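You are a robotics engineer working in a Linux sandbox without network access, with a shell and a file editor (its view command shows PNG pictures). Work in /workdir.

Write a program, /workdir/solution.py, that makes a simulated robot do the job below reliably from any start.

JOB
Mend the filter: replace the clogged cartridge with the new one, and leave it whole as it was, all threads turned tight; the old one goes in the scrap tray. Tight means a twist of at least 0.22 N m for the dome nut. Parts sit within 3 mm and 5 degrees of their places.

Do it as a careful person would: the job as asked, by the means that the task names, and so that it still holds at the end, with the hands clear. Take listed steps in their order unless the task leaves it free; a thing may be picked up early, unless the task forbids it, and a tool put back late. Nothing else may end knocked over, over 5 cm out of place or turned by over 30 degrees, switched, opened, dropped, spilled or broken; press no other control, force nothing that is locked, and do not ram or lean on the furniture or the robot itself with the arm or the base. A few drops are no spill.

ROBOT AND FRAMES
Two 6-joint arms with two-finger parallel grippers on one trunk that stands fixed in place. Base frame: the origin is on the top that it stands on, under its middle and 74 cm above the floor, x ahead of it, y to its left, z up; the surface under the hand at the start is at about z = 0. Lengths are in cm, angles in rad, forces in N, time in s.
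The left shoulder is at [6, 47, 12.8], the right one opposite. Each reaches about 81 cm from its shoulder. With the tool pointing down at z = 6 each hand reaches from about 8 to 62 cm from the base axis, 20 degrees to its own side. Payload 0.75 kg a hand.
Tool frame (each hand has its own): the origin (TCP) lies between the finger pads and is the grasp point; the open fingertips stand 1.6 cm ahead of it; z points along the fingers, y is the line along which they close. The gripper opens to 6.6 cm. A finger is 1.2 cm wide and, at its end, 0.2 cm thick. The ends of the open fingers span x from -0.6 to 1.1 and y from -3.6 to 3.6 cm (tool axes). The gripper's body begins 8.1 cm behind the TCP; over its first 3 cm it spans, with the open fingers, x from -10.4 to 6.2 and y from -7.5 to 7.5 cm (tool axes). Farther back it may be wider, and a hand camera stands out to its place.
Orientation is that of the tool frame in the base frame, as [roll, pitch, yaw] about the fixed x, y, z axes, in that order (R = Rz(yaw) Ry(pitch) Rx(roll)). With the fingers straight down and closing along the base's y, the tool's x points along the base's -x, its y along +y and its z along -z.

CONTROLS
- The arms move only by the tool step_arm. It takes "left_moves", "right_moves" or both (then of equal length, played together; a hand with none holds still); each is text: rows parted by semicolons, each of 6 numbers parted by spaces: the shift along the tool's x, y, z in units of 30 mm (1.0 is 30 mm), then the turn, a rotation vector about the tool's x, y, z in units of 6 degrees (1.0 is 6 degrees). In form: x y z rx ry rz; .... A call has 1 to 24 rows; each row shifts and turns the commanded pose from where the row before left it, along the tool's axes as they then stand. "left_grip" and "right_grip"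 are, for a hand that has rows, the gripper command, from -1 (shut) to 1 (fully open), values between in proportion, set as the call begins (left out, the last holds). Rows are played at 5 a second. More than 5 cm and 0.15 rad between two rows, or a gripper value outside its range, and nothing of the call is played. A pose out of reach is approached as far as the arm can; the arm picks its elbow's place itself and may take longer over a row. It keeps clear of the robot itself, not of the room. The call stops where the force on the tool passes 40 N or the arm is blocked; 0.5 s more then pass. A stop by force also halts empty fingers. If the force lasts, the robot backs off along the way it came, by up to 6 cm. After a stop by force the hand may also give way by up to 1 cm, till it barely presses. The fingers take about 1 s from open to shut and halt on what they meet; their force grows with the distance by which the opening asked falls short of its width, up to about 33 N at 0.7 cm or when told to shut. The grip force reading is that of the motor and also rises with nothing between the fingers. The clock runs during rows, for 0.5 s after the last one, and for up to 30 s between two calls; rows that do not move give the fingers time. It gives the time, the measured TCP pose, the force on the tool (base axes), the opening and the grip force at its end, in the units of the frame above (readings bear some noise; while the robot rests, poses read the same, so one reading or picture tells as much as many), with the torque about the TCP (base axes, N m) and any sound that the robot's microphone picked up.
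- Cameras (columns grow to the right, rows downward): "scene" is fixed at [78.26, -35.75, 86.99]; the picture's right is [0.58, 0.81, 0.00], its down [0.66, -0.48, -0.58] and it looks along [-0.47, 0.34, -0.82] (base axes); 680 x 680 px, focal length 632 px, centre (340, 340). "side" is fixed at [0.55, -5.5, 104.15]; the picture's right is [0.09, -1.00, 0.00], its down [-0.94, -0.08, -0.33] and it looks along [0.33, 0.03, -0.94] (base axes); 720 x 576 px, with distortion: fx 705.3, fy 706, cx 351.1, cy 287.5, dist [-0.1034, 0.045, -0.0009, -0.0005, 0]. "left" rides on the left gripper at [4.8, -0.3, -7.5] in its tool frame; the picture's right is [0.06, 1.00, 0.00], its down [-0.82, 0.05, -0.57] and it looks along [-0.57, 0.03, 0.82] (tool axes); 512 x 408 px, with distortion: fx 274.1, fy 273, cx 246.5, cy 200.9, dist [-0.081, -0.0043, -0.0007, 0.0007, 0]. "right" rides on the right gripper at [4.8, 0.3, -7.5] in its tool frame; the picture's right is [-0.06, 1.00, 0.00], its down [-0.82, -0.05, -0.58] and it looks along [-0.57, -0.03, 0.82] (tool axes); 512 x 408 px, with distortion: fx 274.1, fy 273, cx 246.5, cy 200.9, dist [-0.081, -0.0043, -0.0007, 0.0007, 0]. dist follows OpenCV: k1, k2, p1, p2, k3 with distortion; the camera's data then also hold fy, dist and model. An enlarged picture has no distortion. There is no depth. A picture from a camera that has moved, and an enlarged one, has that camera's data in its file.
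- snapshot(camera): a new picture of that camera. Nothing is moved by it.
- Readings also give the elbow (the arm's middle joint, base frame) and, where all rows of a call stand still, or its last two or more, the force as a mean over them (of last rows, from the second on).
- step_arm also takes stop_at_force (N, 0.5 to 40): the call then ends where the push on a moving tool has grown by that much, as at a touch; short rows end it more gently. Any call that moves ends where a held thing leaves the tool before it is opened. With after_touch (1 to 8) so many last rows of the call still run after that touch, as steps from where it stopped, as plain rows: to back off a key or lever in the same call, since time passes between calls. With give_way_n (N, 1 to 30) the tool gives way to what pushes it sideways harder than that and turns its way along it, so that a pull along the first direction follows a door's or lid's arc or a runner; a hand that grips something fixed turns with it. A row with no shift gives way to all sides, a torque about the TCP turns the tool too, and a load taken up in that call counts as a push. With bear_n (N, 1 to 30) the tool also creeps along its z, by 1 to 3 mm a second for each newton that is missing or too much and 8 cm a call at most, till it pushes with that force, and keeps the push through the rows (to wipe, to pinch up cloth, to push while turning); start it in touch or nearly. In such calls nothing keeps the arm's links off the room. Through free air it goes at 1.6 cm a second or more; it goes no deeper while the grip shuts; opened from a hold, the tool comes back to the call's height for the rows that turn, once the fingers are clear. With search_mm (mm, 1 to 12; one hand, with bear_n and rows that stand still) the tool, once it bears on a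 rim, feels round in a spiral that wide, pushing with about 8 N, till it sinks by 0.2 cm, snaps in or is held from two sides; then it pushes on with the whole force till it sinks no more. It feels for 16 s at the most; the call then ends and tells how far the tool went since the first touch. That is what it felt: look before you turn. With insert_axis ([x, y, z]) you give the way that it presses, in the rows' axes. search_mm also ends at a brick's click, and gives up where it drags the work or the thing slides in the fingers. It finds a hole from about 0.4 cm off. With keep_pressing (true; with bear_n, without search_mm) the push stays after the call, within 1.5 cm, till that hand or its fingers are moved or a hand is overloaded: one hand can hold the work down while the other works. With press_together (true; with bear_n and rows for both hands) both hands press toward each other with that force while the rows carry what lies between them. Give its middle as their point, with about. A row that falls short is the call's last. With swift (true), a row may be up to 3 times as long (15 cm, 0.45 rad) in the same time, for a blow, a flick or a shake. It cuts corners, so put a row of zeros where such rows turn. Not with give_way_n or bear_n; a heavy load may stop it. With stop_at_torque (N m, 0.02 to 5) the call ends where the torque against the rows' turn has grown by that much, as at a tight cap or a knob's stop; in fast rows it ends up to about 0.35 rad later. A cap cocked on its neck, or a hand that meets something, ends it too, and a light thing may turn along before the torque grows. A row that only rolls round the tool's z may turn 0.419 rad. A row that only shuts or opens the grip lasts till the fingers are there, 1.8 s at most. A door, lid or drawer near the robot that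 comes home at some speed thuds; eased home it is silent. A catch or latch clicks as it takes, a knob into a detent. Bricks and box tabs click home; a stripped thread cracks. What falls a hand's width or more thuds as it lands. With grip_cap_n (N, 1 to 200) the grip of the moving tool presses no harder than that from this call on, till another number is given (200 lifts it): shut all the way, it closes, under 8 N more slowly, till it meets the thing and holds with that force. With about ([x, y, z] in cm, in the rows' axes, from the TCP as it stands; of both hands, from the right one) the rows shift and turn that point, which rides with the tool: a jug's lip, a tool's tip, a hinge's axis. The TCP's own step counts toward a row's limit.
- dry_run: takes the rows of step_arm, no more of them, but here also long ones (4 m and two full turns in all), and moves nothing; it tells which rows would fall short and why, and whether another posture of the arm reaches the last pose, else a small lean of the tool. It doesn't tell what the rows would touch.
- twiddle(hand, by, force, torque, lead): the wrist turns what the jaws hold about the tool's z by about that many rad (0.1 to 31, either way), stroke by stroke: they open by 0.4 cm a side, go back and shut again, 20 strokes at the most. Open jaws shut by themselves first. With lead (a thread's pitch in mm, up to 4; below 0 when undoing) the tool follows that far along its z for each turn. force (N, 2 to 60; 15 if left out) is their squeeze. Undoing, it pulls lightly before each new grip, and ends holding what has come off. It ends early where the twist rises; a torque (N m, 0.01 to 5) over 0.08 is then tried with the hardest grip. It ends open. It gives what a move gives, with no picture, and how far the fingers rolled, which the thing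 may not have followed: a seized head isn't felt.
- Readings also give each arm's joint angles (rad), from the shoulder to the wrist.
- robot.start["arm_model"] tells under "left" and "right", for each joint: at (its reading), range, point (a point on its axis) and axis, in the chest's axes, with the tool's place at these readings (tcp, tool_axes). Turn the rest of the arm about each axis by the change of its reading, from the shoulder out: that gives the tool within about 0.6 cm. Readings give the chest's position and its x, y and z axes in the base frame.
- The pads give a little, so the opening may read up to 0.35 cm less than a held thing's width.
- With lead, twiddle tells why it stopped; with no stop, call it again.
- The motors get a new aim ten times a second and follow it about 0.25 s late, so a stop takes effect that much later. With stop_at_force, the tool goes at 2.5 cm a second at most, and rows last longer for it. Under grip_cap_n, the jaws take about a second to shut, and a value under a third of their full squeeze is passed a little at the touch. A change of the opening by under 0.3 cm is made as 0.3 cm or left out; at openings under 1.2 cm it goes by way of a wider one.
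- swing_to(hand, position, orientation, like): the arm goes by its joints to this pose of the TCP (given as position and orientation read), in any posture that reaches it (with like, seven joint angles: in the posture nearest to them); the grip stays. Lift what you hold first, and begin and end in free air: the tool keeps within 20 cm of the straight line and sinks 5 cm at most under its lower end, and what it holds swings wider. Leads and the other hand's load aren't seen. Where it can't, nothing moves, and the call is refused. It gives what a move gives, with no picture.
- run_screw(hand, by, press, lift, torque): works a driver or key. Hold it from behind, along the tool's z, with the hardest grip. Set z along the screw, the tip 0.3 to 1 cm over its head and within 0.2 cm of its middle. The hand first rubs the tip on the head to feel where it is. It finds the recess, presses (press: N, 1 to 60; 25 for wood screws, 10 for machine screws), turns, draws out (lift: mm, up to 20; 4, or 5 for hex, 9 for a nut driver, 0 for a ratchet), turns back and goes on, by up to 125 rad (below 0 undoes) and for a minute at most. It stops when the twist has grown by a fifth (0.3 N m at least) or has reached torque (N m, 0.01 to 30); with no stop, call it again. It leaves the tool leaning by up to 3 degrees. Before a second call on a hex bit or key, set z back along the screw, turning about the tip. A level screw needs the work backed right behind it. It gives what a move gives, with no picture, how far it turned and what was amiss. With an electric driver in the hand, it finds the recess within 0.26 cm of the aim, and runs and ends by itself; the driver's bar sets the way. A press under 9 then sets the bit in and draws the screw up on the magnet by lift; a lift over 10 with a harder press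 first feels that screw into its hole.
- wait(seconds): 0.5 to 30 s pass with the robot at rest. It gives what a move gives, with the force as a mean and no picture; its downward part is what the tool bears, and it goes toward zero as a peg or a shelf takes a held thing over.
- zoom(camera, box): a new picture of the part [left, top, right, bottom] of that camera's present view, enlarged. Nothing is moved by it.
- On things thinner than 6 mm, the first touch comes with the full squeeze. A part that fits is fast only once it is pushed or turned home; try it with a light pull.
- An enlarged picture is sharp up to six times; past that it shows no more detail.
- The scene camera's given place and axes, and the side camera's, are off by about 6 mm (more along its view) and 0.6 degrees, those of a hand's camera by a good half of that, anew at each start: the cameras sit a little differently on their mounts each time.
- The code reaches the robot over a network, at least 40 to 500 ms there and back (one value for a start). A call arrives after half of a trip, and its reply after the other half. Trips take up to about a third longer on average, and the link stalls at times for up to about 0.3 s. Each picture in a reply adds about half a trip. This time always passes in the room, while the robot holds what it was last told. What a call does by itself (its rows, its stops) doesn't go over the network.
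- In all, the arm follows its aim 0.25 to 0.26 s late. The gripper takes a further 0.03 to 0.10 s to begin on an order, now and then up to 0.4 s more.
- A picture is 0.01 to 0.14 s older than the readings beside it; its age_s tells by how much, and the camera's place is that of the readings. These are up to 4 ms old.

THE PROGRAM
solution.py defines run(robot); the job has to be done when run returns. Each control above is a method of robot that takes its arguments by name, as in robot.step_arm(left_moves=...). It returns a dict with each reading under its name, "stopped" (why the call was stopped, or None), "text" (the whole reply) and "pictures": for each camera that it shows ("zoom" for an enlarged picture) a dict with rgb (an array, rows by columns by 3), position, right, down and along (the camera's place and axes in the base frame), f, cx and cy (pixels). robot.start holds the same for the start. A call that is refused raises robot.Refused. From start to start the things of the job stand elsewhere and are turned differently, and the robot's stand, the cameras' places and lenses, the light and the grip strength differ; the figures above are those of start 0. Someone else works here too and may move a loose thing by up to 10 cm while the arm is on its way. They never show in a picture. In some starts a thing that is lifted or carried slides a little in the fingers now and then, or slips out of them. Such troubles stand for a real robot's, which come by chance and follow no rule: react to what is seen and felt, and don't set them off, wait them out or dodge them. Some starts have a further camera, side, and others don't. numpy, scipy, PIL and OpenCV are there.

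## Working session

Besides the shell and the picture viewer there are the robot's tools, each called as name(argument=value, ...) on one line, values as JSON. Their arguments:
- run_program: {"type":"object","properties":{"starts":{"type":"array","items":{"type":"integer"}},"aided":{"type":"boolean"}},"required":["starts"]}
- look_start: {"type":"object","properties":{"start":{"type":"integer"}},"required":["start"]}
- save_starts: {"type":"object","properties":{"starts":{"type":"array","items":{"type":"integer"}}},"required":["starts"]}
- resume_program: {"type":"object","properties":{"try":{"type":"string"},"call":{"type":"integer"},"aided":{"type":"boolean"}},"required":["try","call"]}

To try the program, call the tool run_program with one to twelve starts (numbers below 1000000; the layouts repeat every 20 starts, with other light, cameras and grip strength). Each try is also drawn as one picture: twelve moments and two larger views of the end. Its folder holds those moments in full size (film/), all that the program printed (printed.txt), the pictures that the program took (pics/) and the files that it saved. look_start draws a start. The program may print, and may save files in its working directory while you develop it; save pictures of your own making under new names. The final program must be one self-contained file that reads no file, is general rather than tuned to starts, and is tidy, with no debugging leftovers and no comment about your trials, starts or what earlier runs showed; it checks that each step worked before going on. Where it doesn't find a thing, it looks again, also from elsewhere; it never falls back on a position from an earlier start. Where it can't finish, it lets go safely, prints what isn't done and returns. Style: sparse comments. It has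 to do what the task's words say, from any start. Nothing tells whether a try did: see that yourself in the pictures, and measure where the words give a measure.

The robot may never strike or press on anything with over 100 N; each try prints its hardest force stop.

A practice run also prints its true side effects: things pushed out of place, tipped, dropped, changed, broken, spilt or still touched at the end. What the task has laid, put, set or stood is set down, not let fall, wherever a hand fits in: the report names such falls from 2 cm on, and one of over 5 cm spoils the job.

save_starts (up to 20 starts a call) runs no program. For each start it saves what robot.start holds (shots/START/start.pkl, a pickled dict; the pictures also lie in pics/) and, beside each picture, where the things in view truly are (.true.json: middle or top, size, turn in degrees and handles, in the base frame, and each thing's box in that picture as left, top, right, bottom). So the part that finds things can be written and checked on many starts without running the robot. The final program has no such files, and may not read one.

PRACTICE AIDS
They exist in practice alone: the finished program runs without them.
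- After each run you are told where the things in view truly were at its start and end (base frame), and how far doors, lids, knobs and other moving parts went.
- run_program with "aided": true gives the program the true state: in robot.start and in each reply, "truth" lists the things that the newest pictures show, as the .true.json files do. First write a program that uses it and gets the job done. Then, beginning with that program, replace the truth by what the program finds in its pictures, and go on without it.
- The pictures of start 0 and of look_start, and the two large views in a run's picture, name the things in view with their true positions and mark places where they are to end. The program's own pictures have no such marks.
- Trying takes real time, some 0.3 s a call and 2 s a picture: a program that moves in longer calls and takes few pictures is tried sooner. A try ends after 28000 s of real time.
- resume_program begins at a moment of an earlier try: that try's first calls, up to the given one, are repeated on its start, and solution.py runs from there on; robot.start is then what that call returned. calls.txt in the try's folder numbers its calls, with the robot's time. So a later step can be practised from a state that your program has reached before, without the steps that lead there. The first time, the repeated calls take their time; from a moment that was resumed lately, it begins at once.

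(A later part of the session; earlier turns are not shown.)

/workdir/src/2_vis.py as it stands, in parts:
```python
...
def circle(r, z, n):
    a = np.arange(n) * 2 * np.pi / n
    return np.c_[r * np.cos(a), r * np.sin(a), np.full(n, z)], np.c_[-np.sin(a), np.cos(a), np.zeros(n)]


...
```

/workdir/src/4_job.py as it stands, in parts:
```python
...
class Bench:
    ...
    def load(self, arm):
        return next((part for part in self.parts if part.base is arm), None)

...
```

```bash
cd /workdir; cat src/5_work.py src/6_run.py
```

```text
# ---------------------------------------------------------------- handling

OPEN = 6.6
FIRM, LIGHT, FAINT = 200, 8, 5
STROKE = 2.85
LEAD = 0.1 / (2 * np.pi)
THREAD = 0.6


class Job(Bench):
    def __init__(self, robot):
        super().__init__(robot)
        self.troubles = (Setback, robot.Refused)
        self.hands, self.upset, self.tight = {}, False, False
        self.todo = [(f'take off the {part.name}', part, self.park, self.parked)
                     for part in (self.nut, self.dome, self.disc)]
        self.todo += [('scrap the clogged cartridge', self.old, self.scrap, self.scrapped)]
        self.todo += [(f'fit the {part.name}', part, self.fit, self.seated) for part in self.parts[1:]]
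        self.todo += [('tighten the dome nut', self.nut, self.tighten, lambda nut: self.tight)]

    def grasp(self, arm, part, X, roll=-STROKE):
        """The tool's pose for holding the part upright with its foot at X."""
        if part is self.nut:
            lean = 0 if part.base is self.head else self.lean(arm, part, 0)
            R, pinch = pointing(bearing(X - SHOULDER[arm.name]), lean, roll), [0, 0, 0.9]
        else:
            pinch = [0.2, 0, 0.9]
            x, _, z = (inv(arm.pose()) @ arm.eye())[:3, 3] - pinch
            R = self.stance(arm, X, self.lean(arm, part, np.clip(np.arctan2(x, -z), 0.42, 0.55)))
        return pose(R, X + part.hold * UP - R @ pinch)

    def lean(self, arm, part, lean):
        """This lean, or as much more as it takes to hold the part over the rod."""
        top = self.head.at(ROD_TOP + part.hold + (1 if part is self.nut else 2))
        while lean < 1.1 and norm(stretch(arm.name, pose(self.stance(arm, top, lean), top))) > REACH:
            lean += 0.005
        return lean

    def carrying(self, arm, X):
        """The tool's pose that sets its load, as it lies in the fingers, upright with its foot at X."""
        part = self.load(arm)
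        R, held = self.grasp(arm, part, X)[:3, :3], part.local()
        upright = rotvec(swing(R @ held[:3, 2], UP))
        R = rot(unit(upright) * min(norm(upright), 0.07 * (part.height + 1))) @ R
        return pose(R, X - R @ held[:3, 3])

    def askew(self, arm, part):
        """Whether the load has turned or slid so far that it is better taken anew."""
        meant = inv(self.grasp(arm, part, self.head.at())) @ pose(p=self.head.at())
        off = apply(meant, part.hold * UP) - apply(part.local(), part.hold * UP)
        return norm(meant[:3, 2] - part.local()[:3, 2]) > 0.22 or norm(off) > 1.3

    def over_rod(self, arm, z):
        return self.carrying(arm, self.head.at(z))

    def approach(self, arm, thing, aim, heights):
        """Come down on aim() by way of these heights, looking at the thing from each."""
        self.travel(arm, raised(aim(), heights[0]))
        for height, lower in zip(heights, [*heights[1:], 0]):
            before = thing.at()
            self.confirm(arm, thing)
            if norm(thing.at() - before) > 1 + height / 3:
                raise Setback(f'the {thing.name} has moved')
            if height:
                arm.settle(raised(aim(), height), 0.12 + height / 25)
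            arm.settle(raised(aim(), lower), 0.12 + lower / 10, 0.6 + lower / 3)

    def holds(self, arm, part):
        return -0.6 < arm.read('opening') - 2 * part.radius < 0.3

    def inspect(self, arm):
        """See how the load lies in the fingers."""
        part = self.load(arm)
        if not (self.holds(arm, part) and self.look(arm, part)):
            raise Setback(f'the {part.name} has slipped')

    def take(self, arm, part):
        if part is self.nut and part.base is self.head:
            self.unscrew(arm)
        else:
            clear = max(4, part.height - part.hold + 2)
            self.approach(arm, part.base or part, lambda: self.grasp(arm, part, part.at()), (clear + 6, clear, 0))
            arm.grip(0)
        if not self.holds(arm, part):
            raise Setback(f'the fingers missed the {part.name}')
        rise = ROD_TOP + 1.2 - part.at()[2] if part.base is self.head else 2
        part.put(inv(arm.pose()) @ part.pose(), spread(0.12, [0.02, 0.02, 0.001], part.hold), arm)
        arm.move(raised(arm.model(arm.goal), rise), 0.7)
        arm.grip(0)
        self.inspect(arm)

    def release(self, arm, place, cov, base=None):
        part = self.load(arm)
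        arm.grip(min(2 * part.radius + 1.5, OPEN))
        part.put(place, cov, base)
        arm.move(raised(arm.pose(), part.height - part.hold + 3), 1.0)
        arm.grip(OPEN)

    def set_down(self, arm, X):
        part = self.load(arm)
        self.travel(arm, self.carrying(arm, X + 4.5 * UP))
        self.inspect(arm)
        arm.settle(self.carrying(arm, X + 1.2 * UP), 0.2, 1.0)
        arm.move(self.carrying(arm, X - 0.2 * UP), 0.3)
        self.release(arm, pose(p=np.r_[part.at()[:2], X[2]]), spread([0.25, 0.25, 0.02], 0.001))
        self.confirm(arm, part)

    def sweep(self, arm, part, X):
        """Points of the table that the hand covers when it holds the part at X."""
        back = -self.grasp(arm, self.dome, X)[:2, 2]
        axes = np.array([unit(back), unit(back[::-1] * [1, -1])])
        reach = (-2, 3) if part is self.nut else (-1, 3, 7, 10, 13)
        return X[:2] + np.array([[u, v * (5 if u < 8 else 2)] for u in reach for v in (-1, -0.5, 0, 0.5, 1)]) @ axes

    def parking(self, arm, part):
        """A free place near the filter, out of the way of the steps to come."""
        free = self.bare.copy()
        for thing in self.things:
            if thing.found() and not thing.base:
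                free &= norm(GRID - thing.at()) > thing.radius
                if part is self.dome:
                    for hand in self.arms if thing is self.head else [self.nearest(thing)]:
                        for p in self.sweep(hand, thing, thing.at()):
                            free &= norm(GRID[..., :2] - p) > 1
        room = cv2.distanceTransform(np.pad(free, 1).astype(np.uint8), cv2.DIST_L2, 5) * CELL

        def merit(X):
            k = np.clip((self.sweep(arm, part, X) - GRID[0, 0, :2]) / CELL + 1, 0, free.shape).astype(int)
            return min(room[k[:, 0], k[:, 1]].min(), 4.5) - 0.06 * norm(X - self.head.at())
        places = GRID[::8, ::8][room[1:-1:8, 1:-1:8] > 5]
        places = places[(abs(norm((places - SHOULDER[arm.name])[:, :2]) - 41) < 13) & (norm(places) > 18)]
        if not len(places):
            raise Setback('there is no free place on the table')
        return max(places, key=merit)

    def park(self, arm, part):
        self.set_down(arm, self.parking(arm, part))

    def scrap(self, arm, part):
        self.travel(arm, self.carrying(arm, self.tray.at(5.5)))
        self.confirm(arm, self.tray)
        arm.move(self.carrying(arm, self.tray.at(5)))
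        self.set_down(arm, self.tray.at(0.4))
        self.confirm(arm, self.tray)

    def lower(self, arm, part, catch, past=0.35):
        """Lower the load along the rod, past a height at which it may catch; if it does, try a little aside."""
        for k in range(8):
            arm.move(self.over_rod(arm, catch + 0.7), 0.6)
            self.inspect(arm)
            if k and part is self.dome and catch < self.disc.seat:
                self.look_across(self.other(arm), part)
            if self.askew(arm, part):
                raise Setback(f'the {part.name} has shifted in the fingers')
            self.measure(arm, arm.picture(self.head.bounds(1)), self.head, share=0.62 if part is self.dome else 0.75)
            aside = pose(p=0.06 * np.sqrt(k) * heading(2.4 * k))
            arm.settle(aside @ self.over_rod(arm, catch + 0.4), 0.075, tip=part.local())
            arm.move(aside @ self.over_rod(arm, catch - 1.1), 0.35)
            if part.at()[2] < catch - past:
                return
        raise Setback(f'the {part.name} does not go down the rod')

    def fit(self, arm, part):
        over = self.over_rod(arm, ROD_TOP + (4 if part is self.nut else 2.5))
        self.travel(arm, over if part is self.nut else pose(p=-8 * unit(over[:3, 0] * [1, 1, 0])) @ over)
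        self.inspect(arm)
        self.confirm(arm, self.head)
        arm.move(self.over_rod(arm, ROD_TOP + 2.5))
        if part is self.nut:
            self.lower(arm, part, ROD_TOP + 0.05)
            arm.roll(STROKE, stop_at_torque=0.12)
        elif part is self.dome:
            self.lower(arm, part, self.disc.seat + self.disc.height)
            arm.settle(self.over_rod(arm, 6.5), 0.17, 0.8, part.local() @ pose(p=part.height * UP))
            self.lower(arm, part, self.new.seat, past=0.65)
        else:
            self.lower(arm, part, ROD_TOP)
            self.lower(arm, part, ROD_STEP)
            if part is self.new:
                self.lower(arm, part, part.seat + 0.7)
            arm.move(self.over_rod(arm, part.seat - 0.35), 0.35)
        self.release(arm, pose(p=(part.seat + 0.5 * (part is self.nut)) * UP), ON_HEAD, self.head)
        self.look(arm, self.head)
        self.look(arm, part)
        self.look_across(self.other(arm), part)

    def on_nut(self, arm, roll):
        return self.grasp(arm, self.nut, self.head.at(max(self.nut.seat, self.nut.place[2, 3] - 0.2)), roll)

    def regrip(self, arm, roll, force):
        """Take the nut anew with the wrist rolled back."""
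        for _ in range(3):
            arm.grip(OPEN)
            arm.roll(roll)
            self.confirm(arm, self.head)
            arm.settle(self.on_nut(arm, roll), 0.15)
            arm.grip(0, force)
            if self.holds(arm, self.nut):
                return
        raise Setback('the fingers missed the dome nut')

    def stroke(self, arm, roll, force, **options):
        """Turn the nut from -roll to roll; tells whether it went freely all the way."""
        self.regrip(arm, -roll, force)
        stopped = arm.roll(roll, **options)
        if not self.holds(arm, self.nut):
            return False
        self.nut.place = raised(self.nut.place, -LEAD * (arm.goal[5] + roll))
        return not stopped

    def gauge_nut(self, arm):
        """See how high the nut is on its thread, and put the count of turns right if it is far off."""
        nut = self.nut
        nut.put(nut.place, spread([0.03, 0.03, 0.4], [0.01, 0.01, 0.001]), self.head)
        self.look(arm, nut)
        counted, seen = nut.place[2, 3], np.clip(nut.local()[2, 3], nut.seat, nut.seat + THREAD)
        nut.put(pose(p=(seen if abs(seen - counted) > 0.22 else counted) * UP), ON_HEAD, self.head)

    def unscrew(self, arm):
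        nut, free = self.nut, False
        self.approach(arm, self.head, lambda: self.on_nut(arm, STROKE), (7, 2.5))
        for _ in range(16):
            last = nut.place[2, 3] > nut.seat + THREAD - 0.07
            if last:
                arm.grip(OPEN)
                self.look(arm, self.head)
                self.gauge_nut(arm)
            free = self.stroke(arm, -STROKE, LIGHT if free and not last else FIRM)
            if nut.place[2, 3] > nut.seat + THREAD + 0.02:
                arm.grip(0, FAINT)
                return
        raise Setback('the dome nut does not come loose')

    def firm_up(self, arm, enough):
        """Twist the nut in small steps with the whole grip; tells the most torque that it took."""
        self.regrip(arm, -STROKE, FIRM)
        torques, most = [], 0.0
        while most < enough and arm.goal[5] < 0.6 - STROKE and self.holds(arm, self.nut):
            arm.roll(arm.goal[5] + 0.025)
            torques.append(-arm.read('ft_torque') @ arm.read_pose()[:3, 2])
            most = max(most, sum(torques[-3:]) / 3)
        arm.roll(arm.joints()[5])
        return most

    def tighten(self, arm, nut):
        """The torque asked for leaves room for the wrist's own friction, which the reading includes."""
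        self.approach(arm, self.head, lambda: self.on_nut(arm, -STROKE), (5, 2.5))
        bears, enough = False, 0.42
        for _ in range(16):
            pace = 0.4 if nut.place[2, 3] > nut.seat + 0.2 else 0.24
            if not bears and self.stroke(arm, STROKE, LIGHT, pace=pace, sink=0.25, stop_at_torque=0.12):
                if nut.place[2, 3] > nut.seat - 0.05:
                    continue
            torque = self.firm_up(arm, enough)
            arm.grip(OPEN)
            self.look(arm, self.head)
            self.gauge_nut(arm)
            if torque >= enough:
                break
            bears = torque > 0.25
            enough = max(enough - 0.03 * bears, 0.34)
        else:
            raise Setback('the dome nut does not get tight')
        arm.move(raised(arm.pose(), 4), 1.0)
        if nut.place[2, 3] > nut.seat + 0.3:
            self.unscrew(arm)
            raise Setback('the dome nut binds on its thread')
        self.tight = True

    def nearest(self, thing):
        return min(self.arms, key=lambda arm: norm(thing.at() - SHOULDER[arm.name]))

    def hand_for(self, part):
        if part.base is self.head:
            arm = self.nearest(self.tray)
            if part is self.nut or part is not self.old and self.lean(arm, self.dome, 0) > 0.55:
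                arm = self.nearest(self.head)
            self.hands[part] = arm
        elif part not in self.hands or not part.base and norm(part.at() - SHOULDER[self.hands[part].name]) > 58:
            self.hands[part] = self.nearest(part)
        return self.hands[part]

    def parked(self, part):
        return not part.base

    def scrapped(self, part):
        return not part.base and abs(apply(inv(self.tray.pose()), part.at(part.height / 2))[:2]).max() < 6

    def seated(self, part):
        off, leeway = part.local()[:3, 3] - part.seat * UP, THREAD * (part is self.nut)
        return part.base is self.head and norm(off[:2]) < 0.24 and off[2] < 0.3 + leeway

    def recover(self):
        """Back off after a setback, and see where a part that has left the fingers has got to."""
        for arm in self.arms:
            part = self.load(arm)
            if part and self.holds(arm, part):
                self.look(arm, part)
                self.rise_over(arm, arm.model(arm.goal), 0.8)
                if self.head.found() and self.askew(arm, part):
                    self.park(arm, part)
                continue
            by_rod = part and self.head.found() and norm((part.at() - self.head.at())[:2]) < 2
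            if part:
                part.lose()
            arm.grip(OPEN)
            self.rise_over(arm, arm.model(arm.goal))
            if by_rod:
                part.put(pose(p=(part.seat + 0.4 * (part is self.nut)) * UP), ON_HEAD, self.head)
                self.confirm(arm, part)

    def step(self, part, action, done):
        for _ in range(8):
            try:
                if self.upset:
                    self.upset = False
                    self.recover()
                for thing in (self.head, self.tray, part):
                    self.search(thing)
                if done(part):
                    return
                arm = self.hand_for(part)
                self.watch(self.other(arm))
                if part.base is not arm and action != self.tighten:
                    self.take(arm, part)
                action(arm, part)
            except self.troubles as why:
                print(f'Setback: {why}.')
                self.upset = True
        raise Setback(f'too many setbacks with the {part.name}')

    def mend(self):
        self.survey()
        while self.todo:
            self.step(*self.todo[0][1:])
            del self.todo[0]

    def let_go(self):
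        for arm in self.arms:
            try:
                if self.head.found() and self.load(arm) and self.holds(arm, self.load(arm)):
                    self.park(arm, self.load(arm))
                arm.grip(OPEN)
                self.watch(arm)
            except self.troubles as why:
                print(f'The {arm.name} hand is not clear: {why}.')


def run(robot):
    job = Job(robot)
    try:
        job.mend()
        print('The filter is mended.')
    except Setback as why:
        print(f'Given up: {why}. Not done: ' + ', '.join(step[0] for step in job.todo) + '.')
    job.let_go()
```

```bash
cd /workdir; cat dev/hook.py dev/full.py dev/res.py dev/cfg.py dev/x2.py dev/sub.py dev/sum.sh; python3 - <<'E'
import json,glob,collections
d=collections.defaultdict(list)
for f in glob.glob('shots/*/pics/*scene.true.json'):
    j=json.load(open(f))
    for t in (j if isinstance(j,list) else j.get('things',[])):
        d[t.get('name')].append(t.get('size') or t.get('size_cm'))
for k,v in d.items(): print(k,len(v),v[0])
E
```

```text
import pickle, time, os
np.set_printoptions(precision=2, suppress=True, linewidth=200)
MOVES = []; VIEWS = []; FITS = []; TRUTH = {}
_picture = Camera.picture
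def picture(self, points):
    zoom = self.robot.zoom; got = {}
    class R:
        def zoom(s, **kw):
            got.update(zoom(**kw)); return got
    real, self.robot = self.robot, R()
    try: v = _picture(self, points)
    finally: self.robot = real
    v.index = len(VIEWS); v.cam = self.name
    TRUTH.clear(); TRUTH.update({t['name']: t for t in got.get('truth') or []})
    VIEWS.append(dict(cam=self.name, pic=dict(got['pictures']['zoom'], rgb=cv2.imencode('.png', got['pictures']['zoom']['rgb'])[1]), eye=self.eye(), truth=dict(TRUTH), mask=cv2.imencode('.png', v.mask)[1]))
    return v
Camera.picture = picture
_best_fit = best_fit
_with_foot = with_foot
def with_foot(view, top, guess, cov, others):
    FITS.pop(); return note(view, guess, cov, _with_foot(view, top, guess, cov, others))
def best_fit(view, solids, guess, cov, *a):
    return note(view, guess, cov, _best_fit(view, solids, guess, cov, *a))
def note(view, guess, cov, f):
    FITS.append(dict(view=view.index, guess=guess, cov=cov, T=f.T, share=f.share, count=f.count, name='fingers',
                     u=view.pixel(apply(f.T, f.line.X)) if f.line else np.zeros((0, 2)), good=f.good if f.line else []))
    return f
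_measure = Job.measure
def measure(self, camera, view, thing, *a, **k):
    before = thing.pose(); rel = inv(camera.eye()) @ before
    ok = _measure(self, camera, view, thing, *a, **k); f = FITS[-1]; f['name'] = thing.name; f['ok'] = ok
    f['state'] = {t.name: (getattr(t.base, 'name', None), inv(camera.eye()) @ t.pose()) for t in self.things if t.place is not None and (t.base is not self.head or self.head.place is not None)}
    t = TRUTH.get({'dome': 'filter dome'}.get(thing.name, thing.name)); P = thing.pose()
    top = thing.height * UP; jump = P[:3, :3] @ (apply(inv(rel) @ inv(camera.eye()) @ P, top) - top)
    print('  t%.0f v%d f%d %s %s %s %.2f/%d jump %s at %s tilt %.1f' % (self.readings['t'], view.index, len(FITS) - 1, camera.name, thing.name, 'ok' if ok else 'NO', f['share'], f['count'], jump, thing.at(thing.height / 2), np.degrees(np.arccos(min(1, P[2, 2])))),
          ('true %s %s %s' % (t['centre'], t['tilt'], t['yaw'])) if t else '', thing.local()[:3, 3] if thing.base else '')
    return ok
Job.measure = measure
_settle = Arm.settle
def settle(self, T, *a, **k):
    t = self.readings['t']; n = CALLS[0]; _settle(self, T, *a, **k); G = self.model(self.solve(T))
    print('  settle', self.name, T[:3, 3], 'calls', CALLS[0] - n, 'err', self.pose()[:3, 3] - G[:3, 3], 'deg', np.degrees(twist(G, self.pose())[3:]).round(1), 'F', self.read('ft_force').round(0))
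Arm.settle = settle
CALLS = [0]; _send = Arm.send
def send(self, *a, **k):
    CALLS[0] += 1; r = _send(self, *a, **k)
    MOVES.append(dict(arm=self.name, t=self.readings['t'], rows=len(a[0]), sent=self.sent.copy(), goal=self.goal.copy(), q=self.joints(), trim=self.trim.copy(), err=self.pose()[:3, 3] - self.model(self.goal)[:3, 3], F=self.read('ft_force'), M=self.read('ft_torque'), op=self.read('opening')))
    if r: print('  STOPPED', r, '|', self.readings['text'][:300].replace('\n', ' '))
    if self.readings.get('sound'): print('  SOUND', self.readings.pop('sound'))
    return r
Arm.send = send
_forget = Arm.check_aim
def check_aim(self):
    s = self.sent; off = twist(forward(self.name, self.joints()), forward(self.name, s - self.SAG)); _forget(self)
    if self.sent is not s: print('  ANCHOR', self.name, off[:3], off[3:] * 1000)
Arm.check_aim = check_aim
def dump():
    pickle.dump(dict(views=VIEWS, fits=FITS, moves=MOVES), open('data.pkl', 'wb'))
class Counting:
    def __init__(s, robot, n=0): s.robot, s.n, s.start, s.Refused = robot, n, robot.start, robot.Refused
    def __getattr__(s, name):
        def call(**kw):
            s.n += 1; return getattr(s.robot, name)(**kw)
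        return call
def checkpoint(j, name):
    def key(k): return k.name if isinstance(k, Thing) else (k[0].name, k[1])
    st = dict(n=j.left.robot.n, x=j.known.x, P=j.known.P, slots={key(k): v for k, v in j.known.slots.items()}, bare=j.bare,
              things={t.name: (getattr(t.base, 'name', None), t.place) for t in j.things}, start=START[0],
              arms={a.name: (a.goal, a.trim, a.sent) for a in j.arms}, readings={k: v for k, v in j.readings.items() if k != 'pictures'})
    pickle.dump(st, open(name + '.pkl', 'wb')); print('CHECKPOINT', name, 'call', st['n'], 't', j.readings['t'])
START = [None]
def begin(robot, path=None):
    r = Counting(robot)
    if not path:
        START[0] = dict(robot.start); return Job(r)
    st = pickle.load(open('/workdir/runs/' + path + '.pkl', 'rb')); START[0] = r.start = st['start']; r.n = st['n']; j = Job(r)
    by = {o.name: o for o in j.things + j.arms + j.fixed}
    j.known.x, j.known.P, j.bare = st['x'], st['P'], st['bare']
    j.known.slots = {(by[k] if isinstance(k, str) else (by[k[0]], k[1])): v for k, v in st['slots'].items()}
    for t in j.things: t.base, t.place = by.get(st['things'][t.name][0]), st['things'][t.name][1]
    for a in j.arms: 
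        v = st['arms'][a.name]
        a.goal, a.trim, a.sent = v if len(v) == 3 else (v[0], np.zeros(6), v[3])
    j.readings.update(st['readings'])
    return j


_lower = Job.lower
def lower(self, arm, part, *a, **k):
    n = len(FITS); _lower(self, arm, part, *a, **k); print('   lower', part.name, np.array(a), 'tries', len({f['view'] for f in FITS[n:] if f['name'] == part.name and VIEWS[f['view']]['cam'] == arm.name}), part.at() - self.head.at(), arm.read('ft_force'))
Job.lower = lower
_step = Job.step
def step(self, part, action, done):
    print('STEP', action.__name__, part.name, 't', self.readings['t'], 'call', self.left.robot.n)
    checkpoint(self, action.__name__ + '_' + part.name.split()[0 if 'cart' in part.name else -1])
    _step(self, part, action, done)
    t = TRUTH.get({'dome': 'filter dome'}.get(part.name, part.name)); h = TRUTH.get('filter head')
    print('DONE', action.__name__, part.name, 'local', part.local()[:3, 3], 'true rel', np.subtract(t['centre'], h['centre']) if t and h else '')
Job.step = step
_firm = Job.firm_up
def firm_up(self, arm, enough):
    r = _firm(self, arm, enough); print('  FIRM', enough, '%.2f' % r, 'by %.3f' % (arm.goal[5] + STROKE), 'lag %.3f' % (arm.sent[5] - arm.joints()[5]), arm.read('opening')); return r
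Job.firm_up = firm_up
_stroke = Job.stroke
def stroke(self, arm, roll, force, **k):
    r = _stroke(self, arm, roll, force, **k); t = TRUTH.get('dome nut')
    print('  STROKE', r, force, 'to %.2f' % arm.goal[5], 'count %.2f' % self.nut.place[2, 3], 'before', (t['foot_top_z'], t['yaw']) if t else '', 'M %.2f' % (arm.read('ft_torque') @ arm.read_pose()[:3, 2]), 'op', arm.read('opening')); return r
Job.stroke = stroke
_Job = Job
def run(robot):
    j = begin(robot)
    try:
        try:
            j.mend(); print('The filter is mended.')
        except Setback as why:
            print(f'Given up: {why}. Not done: ' + ', '.join(step[0] for step in j.todo) + '.')
        j.let_go()
    finally:
        dump(); print(' ' * 2400); print('END t', j.readings['t'], 'left', [s[0] for s in j.todo])
_run = run
def run(robot):
    j = begin(robot, RESUME)
    del j.todo[:SKIP]
    del j.todo[COUNT:]
    for p in j.parts:
        if p is not j.new: j.hands[p] = j.right if HAND == 'right' else j.left
    try:
        try:
            while j.todo:
                j.step(*j.todo[0][1:]); del j.todo[0]
        except Setback as why:
            print(f'Given up: {why}.')
    finally:
        dump(); print(' ' * 2400); print('END t', j.readings['t'], 'left', [s[0] for s in j.todo])
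RESUME, SKIP, COUNT, HAND = '024_start76/fit_dome', 6, 1, 'right'
def run(robot):
    j = begin(robot); rng = np.random.default_rng(int(robot.start['left_position'][0] * 100))
    try:
        j.survey()
        for part in (j.nut, j.dome, j.disc, j.old, j.new):
            try:
                arm = j.hand_for(part); j.watch(j.other(arm)); j.take(arm, part)
                X = j.parking(arm, part)
                j.travel(arm, j.carrying(arm, X + rng.uniform(8, 18) * UP))
                arm.grip(OPEN); part.put(pose(p=X), ON_TABLE)
                j.watch(arm)
                j.fixed[-1].picture(TABLE_CORNERS)
                t = TRUTH.get({'dome': 'filter dome'}.get(part.name, part.name)); print('DROPPED', part.name, X, t)
                if t: part.put(pose(p=np.r_[t['centre'][:2], 0]), ON_TABLE)
            except Setback as why:
                print('Setback', why); arm.grip(OPEN); j.watch(arm)
        for part in j.parts: part.lose()
        for arm in j.arms: j.watch(arm)
        checkpoint(j, 'dropped')
        del VIEWS[:]; del FITS[:]
        def shots(cam):
            j.overview(cam); VIEWS[-1]['what'] = 'all'; T = dict(TRUTH)
            for part in j.parts:
                t = T.get({'dome': 'filter dome'}.get(part.name, part.name))
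                if t:
                    r = max(part.radius, part.height / 2) + 2.5
                    cam.picture(np.array(t['centre']) + np.r_[np.eye(3), -np.eye(3)] * r); VIEWS[-1]['what'] = part.name
        for cam in j.fixed: shots(cam)
        for arm in j.arms:
            for inwards, out in ((0.95, 26), (0.95, 38)):
                j.watch(arm, inwards, out); shots(arm)
            j.watch(arm)
    finally:
        dump(); print(' ' * 2400)
def sub(path, *pairs):
    s=open(path).read()
    for a,b in pairs:
        assert s.count(a)==1,(path,a,s.count(a))
        s=s.replace(a,b)
    open(path,'w').write(s)
#!/bin/bash
for r in "$@"; do echo "== $r"; grep -E "ANCHOR|FIRM|Setback|Given|SOUND|lower|Error|Traceback|left the tool|force" runs/$r/printed.txt | grep -v "tries 1 " | cut -c1-${W:-120} | head -${N:-14}; done
filter head 20 [17.0, 12.0, 15.9]
new cartridge 20 [3.8, 3.8, 8.0]
pressure disc 20 [4.7, 4.7, 1.2]
filter dome 20 [5.6, 5.6, 10.7]
dome nut 20 [3.4, 3.4, 1.5]
clogged cartridge 20 [3.8, 3.8, 8.0]
scrap 20 [13.2, 12.2]
scrap tray 20 [14.0, 13.0, 3.5]
filter leaflet 20 [42.0, 19.3, 26.5]
```

View /workdir/start0/pics/000_scene.png

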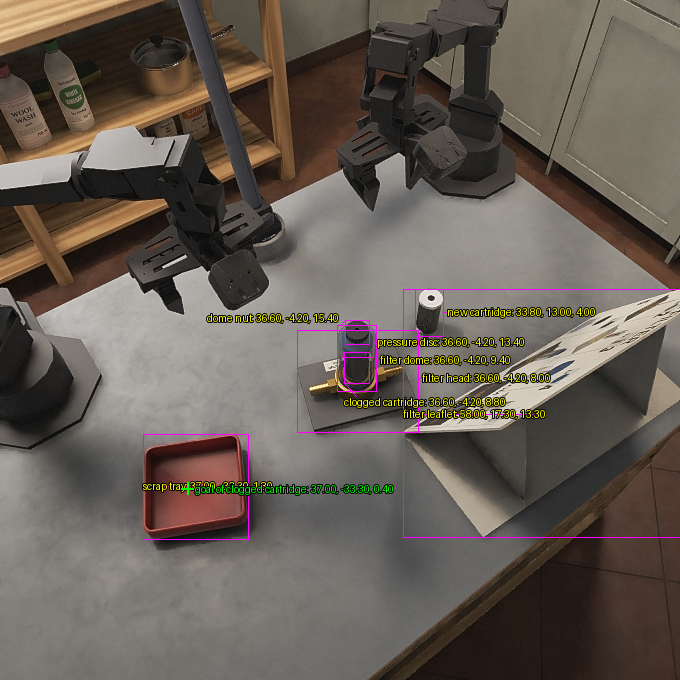

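```bash
cd /workdir; python3 - <<'E'
import pickle,glob,numpy as np,cv2
ims=[]
for f in sorted(glob.glob('runs/030_*/dropped.pkl')):
    st=pickle.load(open(f,'rb')); b=st['bare'].astype(np.uint8)*200
    b=cv2.cvtColor(b,cv2.COLOR_GRAY2BGR)
    for n,r in (('filter head',10.4),('scrap tray',9)):
        p=st['things'][n][1][:3,3]+st['things'][n][1][:3,:3]@st['x'][st['slots'][n]][:3]
        cv2.circle(b,(int((p[1]+62)*4),int((p[0]+5)*4)),int(r*4),(0,0,255),1)
    ims.append(np.pad(b,((2,2),(2,2),(0,0)),constant_values=90))
cv2.imwrite('my/a34.png',np.vstack([np.hstack(ims[i:i+2]) for i in (0,2,4)]))
E
```

```text
(no output)
```

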